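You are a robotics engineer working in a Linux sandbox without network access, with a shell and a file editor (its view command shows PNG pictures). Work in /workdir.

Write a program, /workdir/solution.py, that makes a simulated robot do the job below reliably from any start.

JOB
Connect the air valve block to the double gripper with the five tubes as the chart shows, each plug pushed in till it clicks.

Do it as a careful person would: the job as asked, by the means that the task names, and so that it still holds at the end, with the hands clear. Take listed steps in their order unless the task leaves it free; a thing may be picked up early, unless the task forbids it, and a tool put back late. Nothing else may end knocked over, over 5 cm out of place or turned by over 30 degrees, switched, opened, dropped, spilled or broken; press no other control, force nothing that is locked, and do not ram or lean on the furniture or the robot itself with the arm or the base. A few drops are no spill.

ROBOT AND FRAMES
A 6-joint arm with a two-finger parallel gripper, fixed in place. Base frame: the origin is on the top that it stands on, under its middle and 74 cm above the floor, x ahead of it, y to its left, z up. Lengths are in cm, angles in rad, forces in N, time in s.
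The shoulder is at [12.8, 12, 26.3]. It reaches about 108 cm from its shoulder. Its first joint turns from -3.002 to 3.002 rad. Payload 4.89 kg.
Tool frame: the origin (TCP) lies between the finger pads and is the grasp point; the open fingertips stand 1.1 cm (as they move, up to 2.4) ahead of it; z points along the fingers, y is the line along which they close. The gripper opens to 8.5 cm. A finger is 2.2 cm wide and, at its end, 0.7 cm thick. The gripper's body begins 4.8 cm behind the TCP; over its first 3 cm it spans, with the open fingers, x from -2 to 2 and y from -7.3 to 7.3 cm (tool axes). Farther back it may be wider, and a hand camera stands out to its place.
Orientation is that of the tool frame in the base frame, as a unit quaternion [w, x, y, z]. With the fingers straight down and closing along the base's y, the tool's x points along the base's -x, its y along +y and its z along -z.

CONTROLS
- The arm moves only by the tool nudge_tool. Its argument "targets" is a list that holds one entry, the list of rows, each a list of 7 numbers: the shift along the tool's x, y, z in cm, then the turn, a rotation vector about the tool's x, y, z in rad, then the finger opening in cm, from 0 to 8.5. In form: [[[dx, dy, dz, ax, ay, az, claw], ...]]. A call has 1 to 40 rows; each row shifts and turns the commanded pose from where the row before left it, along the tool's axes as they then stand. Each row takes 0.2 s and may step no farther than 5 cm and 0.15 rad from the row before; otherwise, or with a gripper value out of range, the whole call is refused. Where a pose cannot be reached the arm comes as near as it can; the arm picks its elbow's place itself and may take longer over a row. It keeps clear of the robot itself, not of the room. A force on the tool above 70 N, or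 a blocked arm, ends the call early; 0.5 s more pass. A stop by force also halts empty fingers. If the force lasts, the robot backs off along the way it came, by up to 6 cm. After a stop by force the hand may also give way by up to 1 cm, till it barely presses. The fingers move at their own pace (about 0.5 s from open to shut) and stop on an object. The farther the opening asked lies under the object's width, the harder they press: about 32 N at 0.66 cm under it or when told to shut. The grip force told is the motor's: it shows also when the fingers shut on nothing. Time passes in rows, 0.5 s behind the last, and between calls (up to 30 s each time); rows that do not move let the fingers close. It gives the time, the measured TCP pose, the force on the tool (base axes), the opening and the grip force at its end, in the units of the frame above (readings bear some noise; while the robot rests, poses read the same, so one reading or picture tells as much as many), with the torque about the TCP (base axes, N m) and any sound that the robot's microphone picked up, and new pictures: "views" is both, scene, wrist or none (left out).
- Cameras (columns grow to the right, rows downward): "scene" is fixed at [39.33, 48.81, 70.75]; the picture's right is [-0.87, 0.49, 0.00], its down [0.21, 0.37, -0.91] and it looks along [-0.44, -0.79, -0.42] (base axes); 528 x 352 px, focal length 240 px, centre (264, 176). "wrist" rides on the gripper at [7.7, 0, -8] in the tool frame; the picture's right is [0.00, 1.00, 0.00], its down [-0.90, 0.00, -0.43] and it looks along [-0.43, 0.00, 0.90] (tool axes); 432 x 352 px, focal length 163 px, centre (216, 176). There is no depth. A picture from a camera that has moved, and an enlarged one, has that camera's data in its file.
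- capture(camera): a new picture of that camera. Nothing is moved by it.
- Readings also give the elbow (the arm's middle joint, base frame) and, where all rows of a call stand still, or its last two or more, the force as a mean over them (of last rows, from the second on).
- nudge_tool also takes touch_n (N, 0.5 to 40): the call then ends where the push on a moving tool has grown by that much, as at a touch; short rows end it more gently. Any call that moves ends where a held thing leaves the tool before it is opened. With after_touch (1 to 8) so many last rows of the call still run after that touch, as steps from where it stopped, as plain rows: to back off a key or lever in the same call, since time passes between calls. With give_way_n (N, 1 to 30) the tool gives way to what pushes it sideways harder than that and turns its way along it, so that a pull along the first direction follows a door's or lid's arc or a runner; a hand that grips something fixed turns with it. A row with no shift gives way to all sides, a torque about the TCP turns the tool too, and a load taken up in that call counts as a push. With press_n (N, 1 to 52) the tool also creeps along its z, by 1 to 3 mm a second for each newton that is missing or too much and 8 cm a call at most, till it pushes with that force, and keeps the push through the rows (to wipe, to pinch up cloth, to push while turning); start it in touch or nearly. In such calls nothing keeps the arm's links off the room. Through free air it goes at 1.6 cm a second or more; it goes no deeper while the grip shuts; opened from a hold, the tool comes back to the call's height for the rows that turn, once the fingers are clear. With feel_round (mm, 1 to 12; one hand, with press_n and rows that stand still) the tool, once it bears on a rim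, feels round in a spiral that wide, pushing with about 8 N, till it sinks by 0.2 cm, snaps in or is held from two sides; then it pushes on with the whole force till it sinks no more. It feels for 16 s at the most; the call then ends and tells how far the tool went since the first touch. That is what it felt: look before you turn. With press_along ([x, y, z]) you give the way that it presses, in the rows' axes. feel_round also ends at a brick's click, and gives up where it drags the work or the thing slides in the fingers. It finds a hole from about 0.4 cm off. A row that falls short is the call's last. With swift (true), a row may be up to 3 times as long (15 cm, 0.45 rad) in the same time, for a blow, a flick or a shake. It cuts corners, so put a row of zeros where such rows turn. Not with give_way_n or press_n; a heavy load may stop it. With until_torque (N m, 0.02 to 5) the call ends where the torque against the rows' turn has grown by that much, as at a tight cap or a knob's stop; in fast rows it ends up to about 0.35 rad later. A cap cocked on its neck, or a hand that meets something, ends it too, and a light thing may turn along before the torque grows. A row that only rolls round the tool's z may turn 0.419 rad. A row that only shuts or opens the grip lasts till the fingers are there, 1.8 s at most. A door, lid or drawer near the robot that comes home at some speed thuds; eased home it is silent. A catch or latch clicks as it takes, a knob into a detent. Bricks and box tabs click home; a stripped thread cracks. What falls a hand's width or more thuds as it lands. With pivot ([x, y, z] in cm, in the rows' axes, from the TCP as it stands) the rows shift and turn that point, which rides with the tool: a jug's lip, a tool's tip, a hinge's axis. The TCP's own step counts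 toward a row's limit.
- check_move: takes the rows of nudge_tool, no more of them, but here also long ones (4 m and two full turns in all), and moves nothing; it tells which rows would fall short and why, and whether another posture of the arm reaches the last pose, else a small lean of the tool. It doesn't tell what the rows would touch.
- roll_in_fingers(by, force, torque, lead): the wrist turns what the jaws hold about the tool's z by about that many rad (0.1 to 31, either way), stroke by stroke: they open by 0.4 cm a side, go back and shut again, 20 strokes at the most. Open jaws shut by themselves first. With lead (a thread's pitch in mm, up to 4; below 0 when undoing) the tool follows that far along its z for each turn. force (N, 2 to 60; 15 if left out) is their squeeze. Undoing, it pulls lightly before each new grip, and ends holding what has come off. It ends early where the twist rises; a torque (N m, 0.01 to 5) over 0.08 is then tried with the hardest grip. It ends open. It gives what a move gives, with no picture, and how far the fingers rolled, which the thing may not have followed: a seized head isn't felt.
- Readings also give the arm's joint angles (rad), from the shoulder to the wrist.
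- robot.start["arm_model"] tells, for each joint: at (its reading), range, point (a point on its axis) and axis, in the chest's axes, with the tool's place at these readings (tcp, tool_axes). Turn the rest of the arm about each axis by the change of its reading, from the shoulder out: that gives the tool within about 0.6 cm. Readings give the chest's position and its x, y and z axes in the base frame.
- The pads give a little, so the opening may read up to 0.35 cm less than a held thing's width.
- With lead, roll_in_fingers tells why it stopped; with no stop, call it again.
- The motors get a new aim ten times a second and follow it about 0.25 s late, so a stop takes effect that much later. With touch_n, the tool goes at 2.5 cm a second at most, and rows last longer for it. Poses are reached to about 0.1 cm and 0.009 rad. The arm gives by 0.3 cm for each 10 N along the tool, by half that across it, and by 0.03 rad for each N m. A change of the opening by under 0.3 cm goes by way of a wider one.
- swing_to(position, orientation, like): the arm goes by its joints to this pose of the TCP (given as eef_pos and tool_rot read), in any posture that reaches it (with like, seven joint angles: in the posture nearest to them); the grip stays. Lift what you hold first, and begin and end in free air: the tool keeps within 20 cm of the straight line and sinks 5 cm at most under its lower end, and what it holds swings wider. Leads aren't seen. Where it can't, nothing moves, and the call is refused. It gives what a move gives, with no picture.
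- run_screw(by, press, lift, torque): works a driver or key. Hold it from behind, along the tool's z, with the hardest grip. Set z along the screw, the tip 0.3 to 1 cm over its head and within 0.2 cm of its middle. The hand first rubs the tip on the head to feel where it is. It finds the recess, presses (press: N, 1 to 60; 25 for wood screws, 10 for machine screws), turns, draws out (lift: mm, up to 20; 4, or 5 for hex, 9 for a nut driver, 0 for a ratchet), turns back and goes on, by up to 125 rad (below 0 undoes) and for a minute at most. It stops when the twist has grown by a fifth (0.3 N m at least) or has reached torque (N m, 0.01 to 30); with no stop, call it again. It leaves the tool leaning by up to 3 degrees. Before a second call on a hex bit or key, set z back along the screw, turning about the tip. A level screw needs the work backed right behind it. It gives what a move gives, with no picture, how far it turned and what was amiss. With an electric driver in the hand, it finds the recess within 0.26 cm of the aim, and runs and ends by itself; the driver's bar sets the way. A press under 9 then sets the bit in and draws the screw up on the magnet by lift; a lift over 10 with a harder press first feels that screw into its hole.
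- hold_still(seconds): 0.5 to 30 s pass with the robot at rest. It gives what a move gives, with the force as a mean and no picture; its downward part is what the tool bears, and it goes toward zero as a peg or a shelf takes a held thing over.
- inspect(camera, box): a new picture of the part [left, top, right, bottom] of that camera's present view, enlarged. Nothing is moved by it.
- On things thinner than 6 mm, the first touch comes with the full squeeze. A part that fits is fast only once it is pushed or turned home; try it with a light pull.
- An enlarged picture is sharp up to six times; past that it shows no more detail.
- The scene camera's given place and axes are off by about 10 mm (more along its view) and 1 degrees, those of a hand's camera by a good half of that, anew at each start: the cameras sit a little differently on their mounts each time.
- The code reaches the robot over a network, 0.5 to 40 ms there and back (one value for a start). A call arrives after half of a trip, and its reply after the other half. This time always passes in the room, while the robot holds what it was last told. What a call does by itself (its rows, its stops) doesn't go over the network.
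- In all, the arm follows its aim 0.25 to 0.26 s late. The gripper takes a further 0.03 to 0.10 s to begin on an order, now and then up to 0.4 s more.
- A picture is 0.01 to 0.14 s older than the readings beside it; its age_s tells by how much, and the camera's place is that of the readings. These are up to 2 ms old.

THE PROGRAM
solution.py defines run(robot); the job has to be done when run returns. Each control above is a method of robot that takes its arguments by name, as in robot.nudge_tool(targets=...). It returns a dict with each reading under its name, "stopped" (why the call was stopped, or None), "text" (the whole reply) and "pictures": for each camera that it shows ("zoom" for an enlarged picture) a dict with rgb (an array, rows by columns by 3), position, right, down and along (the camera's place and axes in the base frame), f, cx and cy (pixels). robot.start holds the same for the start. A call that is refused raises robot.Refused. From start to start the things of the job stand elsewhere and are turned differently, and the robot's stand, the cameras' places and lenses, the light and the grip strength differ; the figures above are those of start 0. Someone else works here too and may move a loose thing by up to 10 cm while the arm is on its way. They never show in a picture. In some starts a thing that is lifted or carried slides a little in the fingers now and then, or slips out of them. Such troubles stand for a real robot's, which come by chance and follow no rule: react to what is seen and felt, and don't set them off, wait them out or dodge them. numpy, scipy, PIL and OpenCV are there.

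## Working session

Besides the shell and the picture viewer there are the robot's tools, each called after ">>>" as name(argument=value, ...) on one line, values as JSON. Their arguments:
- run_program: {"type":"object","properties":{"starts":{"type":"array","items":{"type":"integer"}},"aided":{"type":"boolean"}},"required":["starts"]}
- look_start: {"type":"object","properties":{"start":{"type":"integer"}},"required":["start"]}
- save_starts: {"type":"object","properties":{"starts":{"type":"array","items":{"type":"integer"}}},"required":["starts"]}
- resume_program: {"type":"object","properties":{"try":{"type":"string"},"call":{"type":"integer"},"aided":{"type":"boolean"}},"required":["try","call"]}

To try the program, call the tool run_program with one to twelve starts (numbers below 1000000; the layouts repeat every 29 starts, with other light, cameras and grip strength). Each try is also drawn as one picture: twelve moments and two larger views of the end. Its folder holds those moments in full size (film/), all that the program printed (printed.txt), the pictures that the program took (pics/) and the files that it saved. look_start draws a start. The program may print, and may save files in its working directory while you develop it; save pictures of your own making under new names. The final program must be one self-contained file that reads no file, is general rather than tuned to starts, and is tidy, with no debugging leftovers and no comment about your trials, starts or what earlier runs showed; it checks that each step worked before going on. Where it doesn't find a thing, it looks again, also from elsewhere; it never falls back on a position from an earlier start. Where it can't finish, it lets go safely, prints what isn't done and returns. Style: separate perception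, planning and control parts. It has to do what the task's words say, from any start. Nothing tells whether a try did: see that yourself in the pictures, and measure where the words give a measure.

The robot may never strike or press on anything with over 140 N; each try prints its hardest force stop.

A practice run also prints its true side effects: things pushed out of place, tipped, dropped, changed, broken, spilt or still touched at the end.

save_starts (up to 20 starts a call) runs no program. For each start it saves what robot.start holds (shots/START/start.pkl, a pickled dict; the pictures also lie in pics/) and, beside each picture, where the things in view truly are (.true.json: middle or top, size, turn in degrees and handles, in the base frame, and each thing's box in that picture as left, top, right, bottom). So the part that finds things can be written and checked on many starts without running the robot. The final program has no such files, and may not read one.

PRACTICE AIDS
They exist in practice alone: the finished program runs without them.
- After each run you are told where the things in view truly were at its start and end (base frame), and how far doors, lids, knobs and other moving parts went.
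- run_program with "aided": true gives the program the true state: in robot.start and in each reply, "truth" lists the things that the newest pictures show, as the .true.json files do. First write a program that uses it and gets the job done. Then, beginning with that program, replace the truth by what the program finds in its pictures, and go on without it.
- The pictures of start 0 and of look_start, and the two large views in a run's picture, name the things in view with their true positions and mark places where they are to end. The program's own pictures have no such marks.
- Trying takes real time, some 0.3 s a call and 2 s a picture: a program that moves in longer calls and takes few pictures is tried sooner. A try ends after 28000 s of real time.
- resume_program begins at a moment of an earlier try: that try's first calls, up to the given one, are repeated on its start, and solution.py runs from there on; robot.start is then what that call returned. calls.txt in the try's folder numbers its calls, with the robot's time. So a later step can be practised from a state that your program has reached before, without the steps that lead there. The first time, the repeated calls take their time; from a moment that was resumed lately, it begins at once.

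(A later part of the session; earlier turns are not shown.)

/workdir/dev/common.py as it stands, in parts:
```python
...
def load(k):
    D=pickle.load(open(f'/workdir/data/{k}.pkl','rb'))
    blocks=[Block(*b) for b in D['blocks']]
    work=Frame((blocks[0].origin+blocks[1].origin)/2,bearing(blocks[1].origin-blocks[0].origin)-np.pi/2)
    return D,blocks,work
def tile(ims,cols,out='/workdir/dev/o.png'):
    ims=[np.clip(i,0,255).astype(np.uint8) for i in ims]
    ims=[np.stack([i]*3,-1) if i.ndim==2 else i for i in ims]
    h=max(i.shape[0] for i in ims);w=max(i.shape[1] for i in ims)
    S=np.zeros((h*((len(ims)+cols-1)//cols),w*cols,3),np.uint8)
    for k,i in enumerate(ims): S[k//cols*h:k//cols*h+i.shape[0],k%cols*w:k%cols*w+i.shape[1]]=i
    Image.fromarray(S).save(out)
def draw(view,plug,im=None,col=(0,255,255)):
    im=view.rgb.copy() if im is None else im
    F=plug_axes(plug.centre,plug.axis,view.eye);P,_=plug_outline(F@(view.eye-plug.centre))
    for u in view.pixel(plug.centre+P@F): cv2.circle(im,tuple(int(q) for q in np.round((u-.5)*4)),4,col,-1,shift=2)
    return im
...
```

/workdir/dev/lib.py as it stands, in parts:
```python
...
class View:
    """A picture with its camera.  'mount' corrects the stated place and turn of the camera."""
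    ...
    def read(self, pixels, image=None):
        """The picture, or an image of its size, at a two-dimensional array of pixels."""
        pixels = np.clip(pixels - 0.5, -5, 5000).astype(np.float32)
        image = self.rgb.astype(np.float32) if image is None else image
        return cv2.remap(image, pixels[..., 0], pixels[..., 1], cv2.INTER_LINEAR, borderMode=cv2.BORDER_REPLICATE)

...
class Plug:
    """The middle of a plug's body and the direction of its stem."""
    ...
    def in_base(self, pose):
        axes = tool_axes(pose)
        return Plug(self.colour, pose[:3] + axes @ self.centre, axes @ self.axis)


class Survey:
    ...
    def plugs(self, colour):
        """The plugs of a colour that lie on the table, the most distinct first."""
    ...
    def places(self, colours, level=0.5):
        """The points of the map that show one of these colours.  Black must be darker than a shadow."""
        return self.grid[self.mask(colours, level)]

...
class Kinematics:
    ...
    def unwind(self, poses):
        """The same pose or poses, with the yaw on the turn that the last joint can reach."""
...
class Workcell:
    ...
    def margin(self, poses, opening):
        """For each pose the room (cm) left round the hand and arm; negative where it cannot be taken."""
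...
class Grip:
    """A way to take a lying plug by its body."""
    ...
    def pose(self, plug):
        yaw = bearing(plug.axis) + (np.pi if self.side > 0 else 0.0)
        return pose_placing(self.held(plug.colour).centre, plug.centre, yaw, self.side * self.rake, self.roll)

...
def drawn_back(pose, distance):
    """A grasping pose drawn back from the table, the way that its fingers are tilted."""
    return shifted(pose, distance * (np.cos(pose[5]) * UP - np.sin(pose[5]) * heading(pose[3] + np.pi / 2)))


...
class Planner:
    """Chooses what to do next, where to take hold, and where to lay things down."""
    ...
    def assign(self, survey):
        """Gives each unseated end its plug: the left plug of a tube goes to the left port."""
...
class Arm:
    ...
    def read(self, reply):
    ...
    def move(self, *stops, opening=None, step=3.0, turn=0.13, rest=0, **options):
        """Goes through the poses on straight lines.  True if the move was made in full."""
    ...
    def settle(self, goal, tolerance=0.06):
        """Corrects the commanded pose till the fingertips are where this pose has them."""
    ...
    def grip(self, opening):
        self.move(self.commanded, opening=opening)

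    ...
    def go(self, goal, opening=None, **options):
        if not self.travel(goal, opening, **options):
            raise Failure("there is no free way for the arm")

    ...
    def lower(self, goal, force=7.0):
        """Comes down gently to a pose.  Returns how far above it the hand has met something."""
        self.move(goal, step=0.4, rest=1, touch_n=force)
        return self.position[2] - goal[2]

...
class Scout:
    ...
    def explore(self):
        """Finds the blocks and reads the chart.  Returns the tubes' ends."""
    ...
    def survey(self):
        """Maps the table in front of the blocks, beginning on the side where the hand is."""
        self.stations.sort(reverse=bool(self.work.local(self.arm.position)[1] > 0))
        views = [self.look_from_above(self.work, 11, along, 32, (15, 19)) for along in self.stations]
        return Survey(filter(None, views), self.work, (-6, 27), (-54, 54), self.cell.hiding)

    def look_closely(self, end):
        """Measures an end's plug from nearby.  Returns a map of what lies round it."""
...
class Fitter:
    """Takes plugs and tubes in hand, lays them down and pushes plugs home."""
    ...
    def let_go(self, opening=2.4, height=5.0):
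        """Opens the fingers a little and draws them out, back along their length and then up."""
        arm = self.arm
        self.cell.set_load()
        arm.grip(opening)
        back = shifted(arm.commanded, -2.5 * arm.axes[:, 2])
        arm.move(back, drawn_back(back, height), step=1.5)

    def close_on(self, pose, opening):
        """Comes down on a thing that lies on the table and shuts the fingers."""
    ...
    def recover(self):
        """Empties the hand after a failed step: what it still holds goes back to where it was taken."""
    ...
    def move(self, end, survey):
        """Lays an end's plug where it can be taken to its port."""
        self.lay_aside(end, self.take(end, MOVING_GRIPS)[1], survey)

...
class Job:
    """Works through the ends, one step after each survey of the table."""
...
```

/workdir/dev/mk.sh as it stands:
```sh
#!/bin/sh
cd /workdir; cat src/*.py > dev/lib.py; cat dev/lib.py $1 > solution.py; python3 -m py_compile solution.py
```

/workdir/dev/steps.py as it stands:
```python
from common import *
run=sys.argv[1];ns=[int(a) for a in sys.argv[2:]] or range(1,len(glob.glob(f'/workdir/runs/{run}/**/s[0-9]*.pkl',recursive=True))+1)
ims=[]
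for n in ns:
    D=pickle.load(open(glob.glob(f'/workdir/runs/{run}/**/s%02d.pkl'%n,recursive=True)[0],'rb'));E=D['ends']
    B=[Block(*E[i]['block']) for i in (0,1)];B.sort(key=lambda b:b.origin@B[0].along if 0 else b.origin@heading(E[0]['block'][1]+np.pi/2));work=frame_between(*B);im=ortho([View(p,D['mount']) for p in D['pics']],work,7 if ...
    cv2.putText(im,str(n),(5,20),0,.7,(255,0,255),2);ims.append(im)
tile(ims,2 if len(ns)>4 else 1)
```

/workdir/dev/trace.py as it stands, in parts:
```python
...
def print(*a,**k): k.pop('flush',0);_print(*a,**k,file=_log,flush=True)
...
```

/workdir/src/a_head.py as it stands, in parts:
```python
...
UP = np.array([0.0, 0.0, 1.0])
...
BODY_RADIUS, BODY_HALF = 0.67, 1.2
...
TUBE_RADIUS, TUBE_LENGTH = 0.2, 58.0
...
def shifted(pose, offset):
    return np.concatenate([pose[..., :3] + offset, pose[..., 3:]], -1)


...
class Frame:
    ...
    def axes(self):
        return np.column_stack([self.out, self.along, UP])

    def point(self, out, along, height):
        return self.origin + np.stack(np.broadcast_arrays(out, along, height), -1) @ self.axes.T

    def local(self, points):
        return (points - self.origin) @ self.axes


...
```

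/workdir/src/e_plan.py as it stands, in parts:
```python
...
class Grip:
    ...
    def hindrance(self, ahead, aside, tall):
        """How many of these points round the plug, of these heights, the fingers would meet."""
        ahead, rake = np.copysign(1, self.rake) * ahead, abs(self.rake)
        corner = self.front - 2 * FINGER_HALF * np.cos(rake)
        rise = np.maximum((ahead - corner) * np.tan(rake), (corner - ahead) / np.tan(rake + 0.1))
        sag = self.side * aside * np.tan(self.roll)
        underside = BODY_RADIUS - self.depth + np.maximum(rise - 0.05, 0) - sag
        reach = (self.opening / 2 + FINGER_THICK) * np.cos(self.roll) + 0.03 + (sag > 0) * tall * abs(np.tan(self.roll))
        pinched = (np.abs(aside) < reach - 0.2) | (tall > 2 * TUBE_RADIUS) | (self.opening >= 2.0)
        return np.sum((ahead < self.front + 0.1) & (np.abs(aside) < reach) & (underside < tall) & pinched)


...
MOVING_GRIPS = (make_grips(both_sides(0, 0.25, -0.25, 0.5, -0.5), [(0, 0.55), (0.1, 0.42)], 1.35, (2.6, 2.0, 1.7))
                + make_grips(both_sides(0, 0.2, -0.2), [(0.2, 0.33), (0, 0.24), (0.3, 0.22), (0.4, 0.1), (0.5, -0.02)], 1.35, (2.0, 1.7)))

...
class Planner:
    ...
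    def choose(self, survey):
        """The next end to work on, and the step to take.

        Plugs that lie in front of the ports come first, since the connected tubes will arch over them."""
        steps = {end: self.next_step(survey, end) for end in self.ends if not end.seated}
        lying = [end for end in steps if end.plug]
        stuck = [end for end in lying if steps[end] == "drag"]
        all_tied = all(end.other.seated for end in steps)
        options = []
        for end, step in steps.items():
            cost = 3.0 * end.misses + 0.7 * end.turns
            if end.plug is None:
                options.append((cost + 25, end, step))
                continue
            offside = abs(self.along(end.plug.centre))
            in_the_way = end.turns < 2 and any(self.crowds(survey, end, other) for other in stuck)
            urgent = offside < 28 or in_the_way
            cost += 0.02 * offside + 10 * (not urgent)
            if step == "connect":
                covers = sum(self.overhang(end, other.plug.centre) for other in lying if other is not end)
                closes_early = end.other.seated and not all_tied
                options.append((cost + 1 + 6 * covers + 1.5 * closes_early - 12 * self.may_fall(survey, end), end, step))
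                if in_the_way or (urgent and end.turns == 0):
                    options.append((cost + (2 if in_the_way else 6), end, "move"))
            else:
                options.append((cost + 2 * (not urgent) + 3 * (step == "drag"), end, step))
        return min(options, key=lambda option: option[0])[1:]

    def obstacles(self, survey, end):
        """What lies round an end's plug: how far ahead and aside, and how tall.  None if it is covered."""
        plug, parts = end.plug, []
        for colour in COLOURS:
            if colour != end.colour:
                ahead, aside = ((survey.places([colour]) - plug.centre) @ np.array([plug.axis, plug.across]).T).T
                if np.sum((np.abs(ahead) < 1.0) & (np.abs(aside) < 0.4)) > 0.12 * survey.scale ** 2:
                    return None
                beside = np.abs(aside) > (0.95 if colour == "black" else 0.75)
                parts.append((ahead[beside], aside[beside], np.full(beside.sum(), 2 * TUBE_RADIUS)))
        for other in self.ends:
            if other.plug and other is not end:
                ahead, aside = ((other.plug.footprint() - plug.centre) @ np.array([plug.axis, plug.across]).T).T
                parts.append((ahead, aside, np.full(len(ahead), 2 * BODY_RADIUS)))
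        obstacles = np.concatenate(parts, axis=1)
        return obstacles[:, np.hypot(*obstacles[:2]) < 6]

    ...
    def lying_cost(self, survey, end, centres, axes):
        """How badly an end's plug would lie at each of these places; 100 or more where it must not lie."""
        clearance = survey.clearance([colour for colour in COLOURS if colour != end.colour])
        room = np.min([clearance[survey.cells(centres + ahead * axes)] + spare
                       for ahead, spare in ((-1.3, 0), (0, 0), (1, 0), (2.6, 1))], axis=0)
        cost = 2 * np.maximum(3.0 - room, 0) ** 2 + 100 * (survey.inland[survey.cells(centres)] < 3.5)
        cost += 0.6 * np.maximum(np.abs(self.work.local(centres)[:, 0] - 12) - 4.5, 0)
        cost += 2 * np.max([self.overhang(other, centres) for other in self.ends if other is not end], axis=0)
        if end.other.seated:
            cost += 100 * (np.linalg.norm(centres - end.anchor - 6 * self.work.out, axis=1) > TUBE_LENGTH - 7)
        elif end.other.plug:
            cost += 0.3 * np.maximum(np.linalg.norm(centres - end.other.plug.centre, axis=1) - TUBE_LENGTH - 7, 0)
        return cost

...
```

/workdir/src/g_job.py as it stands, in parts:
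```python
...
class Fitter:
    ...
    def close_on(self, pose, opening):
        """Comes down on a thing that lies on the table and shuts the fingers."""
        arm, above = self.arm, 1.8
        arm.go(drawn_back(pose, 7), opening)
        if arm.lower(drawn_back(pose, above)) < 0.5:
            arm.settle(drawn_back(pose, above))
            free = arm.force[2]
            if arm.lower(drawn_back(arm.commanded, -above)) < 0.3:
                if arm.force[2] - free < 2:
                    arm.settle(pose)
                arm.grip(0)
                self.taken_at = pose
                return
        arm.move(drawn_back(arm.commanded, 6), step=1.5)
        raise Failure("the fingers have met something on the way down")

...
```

```bash
cd /workdir && awk '/== step (3|7|8|9|10|11|12|13|14|15) /{p=1} /== step (4|16) /{p=0} p' runs/018_start1/trace.txt | cut -c1-170; python3 dev/steps.py 018_start1 3 7 8 9 11 12
```

```text
== step 3 [71 159s] blue1 @[12.39 26.25] 1.75 move | unseen []
   grasp blue1 @[12.37 26.28] 1.81 G(1 0.20 -0.5 -0.02 2.0) [13.76 25.84  2.96 -1.34  0.2  -0.5 ]
[78 178s] close_on  -> None w 0.00 F [1.99 0.35 9.31]
Trying again: the fingers have not shut on the blue plug.
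== step 7 [182 363s] yellow1 @[10.21 40.72] 1.40 move | unseen []
   grasp yellow1 @[10.24 40.72] 1.48 G(-1 0.25 0.0 0.55 2.6) [10.16 39.84  2.74  1.48 -0.25  0.  ]
Trying again: the fingers have met something on the way down.
== step 8 [195 389s] black1 @[10.46 27.73] 1.75 drag | unseen []
[195 389s] pinch  -> [11.36 23.51  2.71  1.8   0.3   0.  ] [ 35.91 -25.5    0.2 ] [-0.92  4.27  0.  ] 
[195 389s] laying_pose  -> [14.13 27.61  2.71  2.02  0.3   0.  ] 
[195 389s] drag_goal  -> [14.13 27.61  2.71  2.02  0.3   0.  ] 
Trying again: the fingers have met something on the way down.
== step 9 [206 415s] blue1 @[12.09 26.34] 1.75 move | unseen []
   grasp blue1 @[12.11 26.37] 1.85 G(1 -0.20 -0.5 -0.02 2.0) [13.11 27.44  2.96 -1.3  -0.2  -0.5 ]
     [213] stopped in row 6: the force on the tool changed by as much as was asked; the commanded pos
Trying again: the fingers have met something on the way down.
== step 10 [220 446s] yellow1 @[10.21 40.87] 1.40 move | unseen []
   grasp yellow1 @[10.23 40.68] 1.48 G(1 0.25 0.0 0.55 2.6) [10.15 39.8   2.74 -1.66  0.25  0.  ]
[228 467s] close_on  -> None w 1.30 F [ 0.05  0.18 -0.04]
[228 467s] laying_pose  -> [10.38 33.7   2.74 -1.12  0.25  0.  ] 
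== step 11 [239 489s] black1 @[10.75 27.63] 1.92 drag | unseen []
[239 489s] pinch  -> [12.6  21.44  2.71 -1.27  0.3   0.  ] [ 37.12 -27.48   0.2 ] [-1.83  6.14  0.  ] 
[239 489s] laying_pose  -> [11.31 21.19  2.71 -1.12  0.3   0.  ] 
[239 489s] drag_goal  -> [11.31 21.19  2.71 -1.12  0.3   0.  ] 
     [244] stopped in row 6: the force on the tool changed by as much as was asked; the commanded pos
[245 506s] close_on  -> None w 0.24 F [0.57 0.45 3.88]
     [248] stopped in row 14: the force on the tool changed by as much as was asked; the commanded po
== step 12 [256 523s] black1 @[ 9.42 27.19] 2.09 move | unseen []
   grasp black1 @[ 9.43 27.16] 2.15 G(-1 0.00 -0.2 0.33 2.0) [ 9.22 26.72  2.72 -4.13  0.   -0.2 ]
     [261] stopped in row 5: the force on the tool changed by as much as was asked; the commanded pos
Trying again: the fingers have met something on the way down.
== step 13 [268 559s] black1 @[ 9.41 27.24] 2.09 move | unseen []
   grasp black1 @[ 9.44 27.15] 2.15 G(1 0.00 0.2 0.33 2.0) [ 9.23 26.72  2.72 -1.    0.    0.2 ]
     [275] stopped in row 5: the force on the tool changed by as much as was asked; the commanded pos
Trying again: the fingers have met something on the way down.
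== step 14 [282 587s] blue1 @[11.99 26.3 ] 1.92 move | unseen []
   grasp blue1 @[11.99 26.22] 1.93 G(1 -0.20 -0.2 0.33 2.0) [12.14 27.09  2.89 -1.21 -0.2  -0.2 ]
     [290] stopped in row 5: the force on the tool changed by as much as was asked; the commanded pos
Trying again: the fingers have met something on the way down.
== step 15 [297 616s] black1 @[ 9.41 27.34] 2.09 move | unseen []
   grasp black1 @[ 9.43 27.18] 2.11 G(-1 0.20 -0.2 0.33 2.0) [ 9.42 26.3   2.89 -4.18 -0.2  -0.2 ]
     [303] stopped in row 5: the force on the tool changed by as much as was asked; the commanded pos
Trying again: the fingers have met something on the way down.
```

View /workdir/dev/o.png

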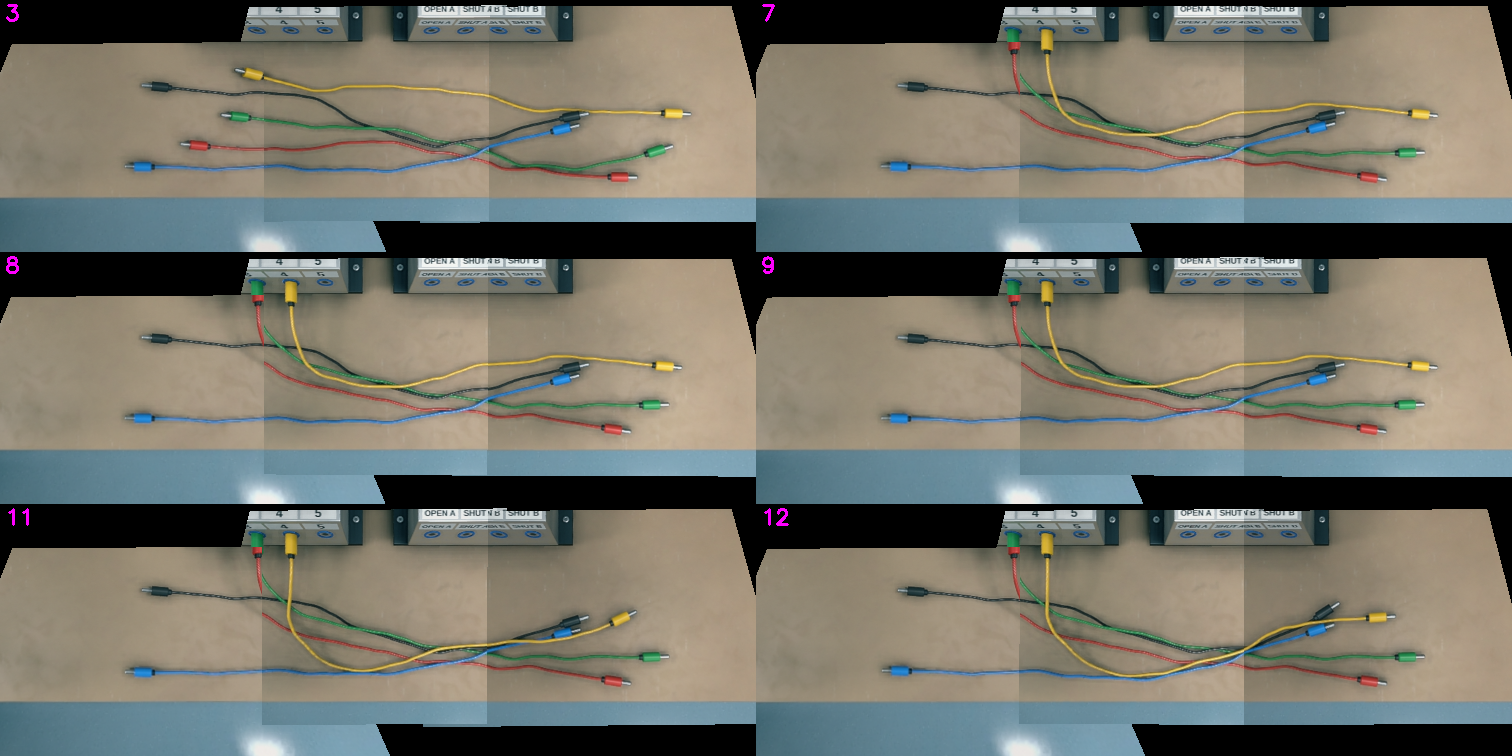

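```bash
cd /workdir && cat > dev/h2.py <<'E'

def run(robot):
    np.set_printoptions(precision=2,suppress=True,linewidth=200)
    job=Job(robot);arm=job.arm;sc=job.scout;cell=arm.cell
    ends=sc.explore();W=sc.work;P=Planner(cell,W,ends);F=Fitter(arm,sc,P);log=open('trace.txt','w')
    def L(*a): print(*a,file=log,flush=True)
    for v in ([10.16,45,2.74,1.48,-.25,0],[10.16,39.84,4.3,1.48,-.25,0],[11.36,23.51,4.3,1.8,.3,0]):
        p=np.r_[W.point(*v[:3]),v[3]+W.angle,v[4:]];L(v,cell.margin(p,2.6))
        try:
            arm.go(drawn_back(p,7),2.6);L('  go',arm.pose-drawn_back(p,7),arm.force)
            r=arm.lower(drawn_back(p,1.8));L('  lower %.2f'%r,arm.pose-drawn_back(p,1.8),arm.force,arm.reply['joint angles'])
            arm.settle(drawn_back(p,1.8));L('  settle',arm.pose-drawn_back(p,1.8),arm.commanded-drawn_back(p,1.8))
            r=arm.lower(drawn_back(arm.commanded,-1.8));L('  lower %.2f'%r,arm.pose-p,arm.force,arm.reply['stopped'])
            arm.move(drawn_back(p,7))
        except Failure as f: L(f)
    S=sc.survey();P.assign(S);e=[e for e in ends if e.colour=='blue'][0]
    for g in [(-1,0,-.3,.22,1.35,2.),(-1,0,-.4,.1,1.35,2.),(-1,0,-.4,.15,1.35,1.7),(-1,0,-.5,-.02,1.35,2.),(-1,0,-.5,.05,1.35,1.7),(-1,0,-.5,.15,1.35,1.7),
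              (-1,.2,-.3,.22,1.35,2.),(-1,.2,-.4,.1,1.35,2.),(-1,.2,-.4,.2,1.35,1.7),(-1,.2,-.5,.1,1.35,1.7),(-1,.1,-.4,.15,1.35,1.7),(-1,.1,-.5,.05,1.35,1.7),(-1,.2,0,.24,1.35,1.7),(-1,.2,-.2,.33,1.35,1.7),(-1,.5,.1,.42,1.35,1.7)]:
        try:
            g=Grip(*g);sc.look_closely(e);p=cell.kinematics.unwind(g.pose(e.plug));F.close_on(p,g.opening);w=arm.width;f=arm.force;dz=arm.position[2]-p[2]
            arm.move(drawn_back(arm.commanded,6),rest=3);w2=arm.width
            L(tuple(vars(g).values()),W.local(e.plug.centre)[:2],'w %.2f -> %.2f dz %.2f'%(w,w2,dz),f)
            arm.lower(shifted(p,.15*UP),4);F.let_go()
        except Failure as f: L(g,f);F.recover()
E
sh dev/mk.sh dev/h2.py
```

```text
(no output)
```

>>> run_program(starts=[1], aided=true)

```text
start 1: the program ran to its end; ended at 214 s after 114 calls; force stops 0; side effects: none; picture: runs/019_start1/film.png
truly, at the start (base frame, cm): blue air tube middle [42.0, -52.3, 0.4]; blue tube plug middle [42.4, -83.0, 0.7], turned 178.0 degrees; blue tube plug middle [36.9, -22.4, 0.7], turned 25.0 degrees; red air tube middle [40.8, -44.6, 0.3]; red tube plug middle [39.3, -75.1, 0.7], turned 174.0 degrees; red tube plug middle [43.8, -14.1, 0.7], turned 2.0 degrees; green air tube middle [33.4, -43.3, 0.3]; green tube plug middle [27.7, -72.8, 0.7], turned 0.0 degrees; green tube plug middle [39.3, -13.7, 0.7], turned 175.0 degrees; yellow air tube middle [32.4, -37.1, 0.3]; yellow tube plug middle [28.9, -67.3, 0.7], turned 162.0 degrees; yellow tube plug middle [34.8, -6.6, 0.7], turned -2.0 degrees; black air tube middle [35.0, -50.7, 0.4]; black tube plug middle [30.9, -80.6, 0.7], turned -6.0 degrees; black tube plug middle [35.1, -21.0, 0.7], turned -170.0 degrees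; air line chart middle [-0.9, -73.9, 13.3], turned 93.0 degrees
truly, at the end (base frame, cm): blue air tube middle [41.6, -52.6, 0.3]; blue tube plug middle [41.7, -83.2, 0.7], turned -1.0 degrees; red air tube middle [40.8, -44.6, 0.3]; red tube plug middle [39.2, -75.1, 0.7], turned 174.0 degrees; green air tube middle [33.4, -43.3, 0.3]; green tube plug middle [27.8, -72.8, 0.7], turned 0.0 degrees; yellow air tube middle [32.4, -37.1, 0.3]; yellow tube plug middle [34.8, -6.6, 0.7], turned -2.0 degrees; black air tube middle [35.0, -50.7, 0.4]; black tube plug middle [30.9, -80.6, 0.7], turned -6.0 degrees; air line chart middle [-0.9, -73.9, 13.3], turned 93.0 degrees
```

```bash
cd /workdir && cat runs/019_start1/trace.txt
```

```text
[10.16, 45, 2.74, 1.48, -0.25, 0] [-0.91]
  go [-0.11  0.    0.01  0.    0.    0.  ] [ 0.  -0.1 -0.8]
  lower 0.01 [-0.15  0.01  0.01 -0.    0.    0.  ] [0.  0.2 0.2] [-0.808, 0.197, 0.0, 2.728, 2.758, 1.384, -2.304]
  settle [ 0.06  0.01  0.02 -0.    0.    0.  ] [ 0.16 -0.01 -0.01  0.    0.    0.  ]
  lower 0.02 [-0.02 -0.04  0.01 -0.    0.    0.  ] [ 0.5 -0.4  0.1] None
[10.16, 39.84, 4.3, 1.48, -0.25, 0] [2.38]
  go [-0.06 -0.09  0.02 -0.   -0.    0.  ] [-0.4  0.7 -0.1]
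  lower 0.05 [-0.05  0.09  0.05 -0.    0.    0.  ] [ 0.1  1.5 -0.2] [-0.923, 0.141, 0.0, 2.658, 2.611, 1.405, -2.421]
  settle [-0.01 -0.02  0.05 -0.    0.    0.  ] [ 0.08 -0.07  0.05  0.    0.    0.  ]
  lower 0.06 [ 0.01 -0.05  0.11 -0.    0.    0.  ] [-0.3 -0.6  0.1] None
[11.36, 23.51, 4.3, 1.8, 0.3, 0] [2.12]
  go [-0.12  0.01 -0.06 -0.   -0.01  0.  ] [-0.8  0.4  0.2]
  lower 0.07 [-0.07  0.03  0.07  0.   -0.    0.  ] [0.  0.4 0.2] [-0.988, 0.398, 0.0, 2.616, 3.29, 1.672, -2.803]
  settle [-0.03 -0.01  0.01  0.   -0.    0.  ] [ 0.07 -0.04 -0.07  0.    0.    0.  ]
  lower 0.09 [-0.06  0.04  0.02  0.   -0.    0.  ] [ 0.6 -0.2  0.4] None
Grip(side=-1, rake=0, roll=-0.3, depth=0.22, front=1.35, opening=2.0) there is no free way for the arm
Grip(side=-1, rake=0, roll=-0.4, depth=0.1, front=1.35, opening=2.0) there is no free way for the arm
Grip(side=-1, rake=0, roll=-0.4, depth=0.15, front=1.35, opening=1.7) there is no free way for the arm
Grip(side=-1, rake=0, roll=-0.5, depth=-0.02, front=1.35, opening=2.0) there is no free way for the arm
Grip(side=-1, rake=0, roll=-0.5, depth=0.05, front=1.35, opening=1.7) there is no free way for the arm
Grip(side=-1, rake=0, roll=-0.5, depth=0.15, front=1.35, opening=1.7) there is no free way for the arm
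Grip(side=-1, rake=0.2, roll=-0.3, depth=0.22, front=1.35, opening=2.0) there is no free way for the arm
Grip(side=-1, rake=0.2, roll=-0.4, depth=0.1, front=1.35, opening=2.0) there is no free way for the arm
Grip(side=-1, rake=0.2, roll=-0.4, depth=0.2, front=1.35, opening=1.7) there is no free way for the arm
Grip(side=-1, rake=0.2, roll=-0.5, depth=0.1, front=1.35, opening=1.7) there is no free way for the arm
Grip(side=-1, rake=0.1, roll=-0.4, depth=0.15, front=1.35, opening=1.7) there is no free way for the arm
Grip(side=-1, rake=0.1, roll=-0.5, depth=0.05, front=1.35, opening=1.7) there is no free way for the arm
(-1, 0.2, 0, 0.24, 1.35, 1.7) [ 17.78 -33.6 ] w 1.33 -> 1.33 dz 0.04 [ 0.06  0.23 -0.15]
(-1, 0.2, -0.2, 0.33, 1.35, 1.7) [ 17.5  -33.63] w 1.36 -> 1.36 dz 0.03 [ 0.12  0.04 -0.11]
(-1, 0.5, 0.1, 0.42, 1.35, 1.7) [ 17.34 -33.59] w 1.37 -> 1.37 dz 0.00 [0.33 0.   0.15]
```

```bash
cd /workdir && sed -i "s/for v in (\[10.16,45.*:$/for v in ([10.16,39.84,2.74,1.48,-.25,0],[7,44,2.74,1.48,-.25,0]):/; s/e.colour=='blue'/e.colour=='red'/" dev/h2.py && sed -i "s/,(-1,.2,0,.24,1.35,1.7),(-1,.2,-.2,.33,1.35,1.7),(-1,.5,.1,.42,1.35,1.7)//; s/g=Grip(\*g);/g=Grip(g[0],g[1],-g[2],*g[3:]);/" dev/h2.py && sh dev/mk.sh dev/h2.py; sed -n 183,190p runs/018_start1/calls.txt; sed -n 195,201p runs/018_start1/calls.txt
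```

```text
183 367.6 s nudge_tool
184 367.6 s inspect
185 371.8 s nudge_tool
186 375.1 s nudge_tool
187 376.1 s nudge_tool
188 377.8 s nudge_tool
189 379.1 s nudge_tool
190 382.8 s nudge_tool
195 388.7 s inspect
196 398.0 s nudge_tool
197 401.5 s nudge_tool
198 402.4 s nudge_tool
199 404.1 s nudge_tool
200 405.4 s nudge_tool
201 409.3 s nudge_tool
```

>>> run_program(starts=[1], aided=true)

```text
start 1: the program ran to its end; ended at 280 s after 142 calls; force stops 0; side effects: none; picture: runs/020_start1/film.png
truly, at the start (base frame, cm): blue air tube middle [42.0, -52.3, 0.4]; blue tube plug middle [42.4, -83.0, 0.7], turned 178.0 degrees; blue tube plug middle [36.9, -22.4, 0.7], turned 25.0 degrees; red air tube middle [40.8, -44.6, 0.3]; red tube plug middle [39.3, -75.1, 0.7], turned 174.0 degrees; red tube plug middle [43.8, -14.1, 0.7], turned 2.0 degrees; green air tube middle [33.4, -43.3, 0.3]; green tube plug middle [27.7, -72.8, 0.7], turned 0.0 degrees; green tube plug middle [39.3, -13.7, 0.7], turned 175.0 degrees; yellow air tube middle [32.4, -37.1, 0.3]; yellow tube plug middle [28.9, -67.3, 0.7], turned 162.0 degrees; yellow tube plug middle [34.8, -6.6, 0.7], turned -2.0 degrees; black air tube middle [35.0, -50.7, 0.4]; black tube plug middle [30.9, -80.6, 0.7], turned -6.0 degrees; black tube plug middle [35.1, -21.0, 0.7], turned -170.0 degrees; air line chart middle [-0.9, -73.9, 13.3], turned 93.0 degrees
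truly, at the end (base frame, cm): blue air tube middle [42.0, -52.3, 0.4]; blue tube plug middle [42.2, -83.0, 0.7], turned 178.0 degrees; red air tube middle [39.3, -46.8, 0.3]; red tube plug middle [39.9, -76.8, 0.7], turned 13.0 degrees; green air tube middle [33.4, -43.3, 0.3]; green tube plug middle [39.4, -13.7, 0.7], turned 175.0 degrees; yellow air tube middle [32.4, -37.1, 0.3]; yellow tube plug middle [28.9, -67.3, 0.7], turned 163.0 degrees; yellow tube plug middle [34.8, -6.6, 0.7], turned -2.0 degrees; black air tube middle [35.0, -50.7, 0.3]; black tube plug middle [30.9, -80.6, 0.7], turned -5.0 degrees
```

```bash
cd /workdir && cat runs/020_start1/trace.txt
```

```text
[10.16, 39.84, 2.74, 1.48, -0.25, 0] [2.14]
  go [-0.11 -0.08 -0.06 -0.    0.   -0.  ] [-0.1  0.2 -0.1]
  lower -0.12 [ 0.   -0.11 -0.12 -0.01  0.   -0.  ] [ 0.3  0.5 -0.4] [-0.927, 0.227, 0.0, 2.667, 2.709, 1.403, -2.417]
  settle [-0.03 -0.01 -0.01 -0.01  0.   -0.  ] [-0.01  0.11  0.12  0.    0.    0.  ]
  lower -0.13 [-0.05  0.01 -0.01 -0.01  0.   -0.  ] [ 0.1 -0.4  0.6] None
[7, 44, 2.74, 1.48, -0.25, 0] [-4.5]
there is no free way for the arm
(-1, 0, 0.3, 0.22, 1.35, 2.0) [ 14.84 -25.75] w 1.36 -> 1.36 dz -0.04 [ 0.19  0.05 -0.14]
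(-1, 0, 0.4, 0.1, 1.35, 2.0) [ 14.87 -25.93] w 1.33 -> 1.33 dz -0.01 [0.11 0.4  0.73]
(-1, 0, 0.4, 0.15, 1.35, 1.7) [ 14.72 -26.15] w 1.35 -> 1.35 dz -0.03 [0.03 0.06 0.66]
Grip(side=-1, rake=0, roll=0.5, depth=-0.02, front=1.35, opening=2.0) there is no free way for the arm
Grip(side=-1, rake=0, roll=0.5, depth=0.05, front=1.35, opening=1.7) there is no free way for the arm
Grip(side=-1, rake=0, roll=0.5, depth=0.15, front=1.35, opening=1.7) there is no free way for the arm
(-1, 0.2, 0.3, 0.22, 1.35, 2.0) [ 14.79 -26.46] w 1.36 -> 1.36 dz -0.02 [-0.09 -0.15 -0.09]
(-1, 0.2, 0.4, 0.1, 1.35, 2.0) [ 14.92 -26.8 ] w 1.27 -> 1.27 dz -0.00 [-0.03  0.17  0.1 ]
(-1, 0.2, 0.4, 0.2, 1.35, 1.7) [ 15.19 -27.09] w 1.32 -> 1.32 dz 0.01 [-0.31 -0.25  2.38]
Grip(side=-1, rake=0.2, roll=0.5, depth=0.1, front=1.35, opening=1.7) there is no free way for the arm
(-1, 0.1, 0.4, 0.15, 1.35, 1.7) [ 15.29 -27.3 ] w 1.35 -> 1.35 dz 0.04 [0.02 0.08 0.24]
Grip(side=-1, rake=0.1, roll=0.5, depth=0.05, front=1.35, opening=1.7) there is no free way for the arm
```

```bash
cd /workdir && python3 - <<'E'
def sub(f,a,b):
    s=open(f).read();assert s.count(a)==1,(f,a,s.count(a));open(f,'w').write(s.replace(a,b))
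f='src/g_job.py'
sub(f,'''            if arm.lower(drawn_back(arm.commanded, -above)) < 0.3:
                if arm.force[2] - free < 2:
                    arm.settle(pose)
                arm.grip(0)
''','''            if arm.lower(drawn_back(arm.commanded, -above)) < 0.6 and arm.force[2] - free < 2.5:
                arm.settle(pose)
            if arm.position[2] - pose[2] < 0.22:
                arm.grip(0)
''')
f='src/e_plan.py'
sub(f,"(0.3, 0.22), (0.4, 0.1), (0.5, -0.02)]","(0.3, 0.26), (0.4, 0.16), (0.5, 0.07)]")
sub(f,'''        pinched = (np.abs(aside) < reach - 0.2) | (tall > 2 * TUBE_RADIUS) | (self.opening >= 2.0)
        return np.sum((ahead < self.front + 0.1) & (np.abs(aside) < reach) & (underside < tall) & pinched)
''','''        brushed = 0.2 * (self.opening < 2)      # round things give way to a finger that only grazes them
        return np.sum((ahead < self.front + 0.1) & (np.abs(aside) < reach - brushed) & (underside < tall))
''')
sub(f,'''                ahead, aside = ((survey.places([colour]) - plug.centre) @ np.array([plug.axis, plug.across]).T).T
''','''                places = survey.places([colour])
                ahead, aside = ((places - plug.centre) @ np.array([plug.axis, plug.across]).T).T
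''')
sub(f,'''                parts.append((ahead[beside], aside[beside], np.full(beside.sum(), 2 * TUBE_RADIUS)))
''','''                parts.append((ahead[beside], aside[beside], self.tube_top(colour, places[beside])))
''')
sub(f,'''    def obstacles(self''','''    def tube_top(self, colour, points):
        """How high a tube's top lies at these points: it rises towards its plugs."""
        nearest = np.full(len(points), np.inf)
        for end in self.ends:
            if end.plug and end.colour == colour:
                nearest = np.minimum(nearest, np.linalg.norm(points - end.plug.centre, axis=1))
        return np.interp(nearest, (3, 14), (BODY_RADIUS + TUBE_RADIUS, 2.4 * TUBE_RADIUS))

    def obstacles(self''')
sub(f,'''        if end.other.seated:
            cost += 100 * (np.linalg.norm(centres - end.anchor - 6''','''        trail = centres[:, None] - np.arange(3, 14, 2)[:, None] * axes[:, None]
        for other in self.ends:
            if other.plug and other.colour != end.colour:
                cost += 0.8 * np.maximum(3.0 - np.linalg.norm(trail - other.plug.centre, axis=2).min(1), 0) ** 2
        if end.other.seated:
            cost += 100 * (np.linalg.norm(centres - end.anchor - 6''')
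sub(f,"(2 if in_the_way else 6)","(2.8 if in_the_way else 6)")
sub(f,"            else:\n                options.append((cost + 2 * (not urgent) + 3 * (step == \"drag\"), end, step))","            else:\n                options.append((cost + 2 * (not urgent) + 3.5 * (step == \"drag\"), end, step))")
E
sh dev/mk.sh dev/trace.py; cat > dev/t27.py <<'E'
from common import *
ims=[]
for f in sorted(glob.glob('/workdir/runs/018_start1/h*.pkl'))[:8]:
    H=pickle.load(open(f,'rb'));v=View(H['pic'],H['mount']);h=Plug(**H['held']);p=h.in_base(H['pose']);ims.append(cv2.resize(draw(v,p),None,fx=.85,fy=.85,interpolation=cv2.INTER_AREA))
tile(ims,4)
E
cd dev; python3 t27.py
```

```text
(no output)
```

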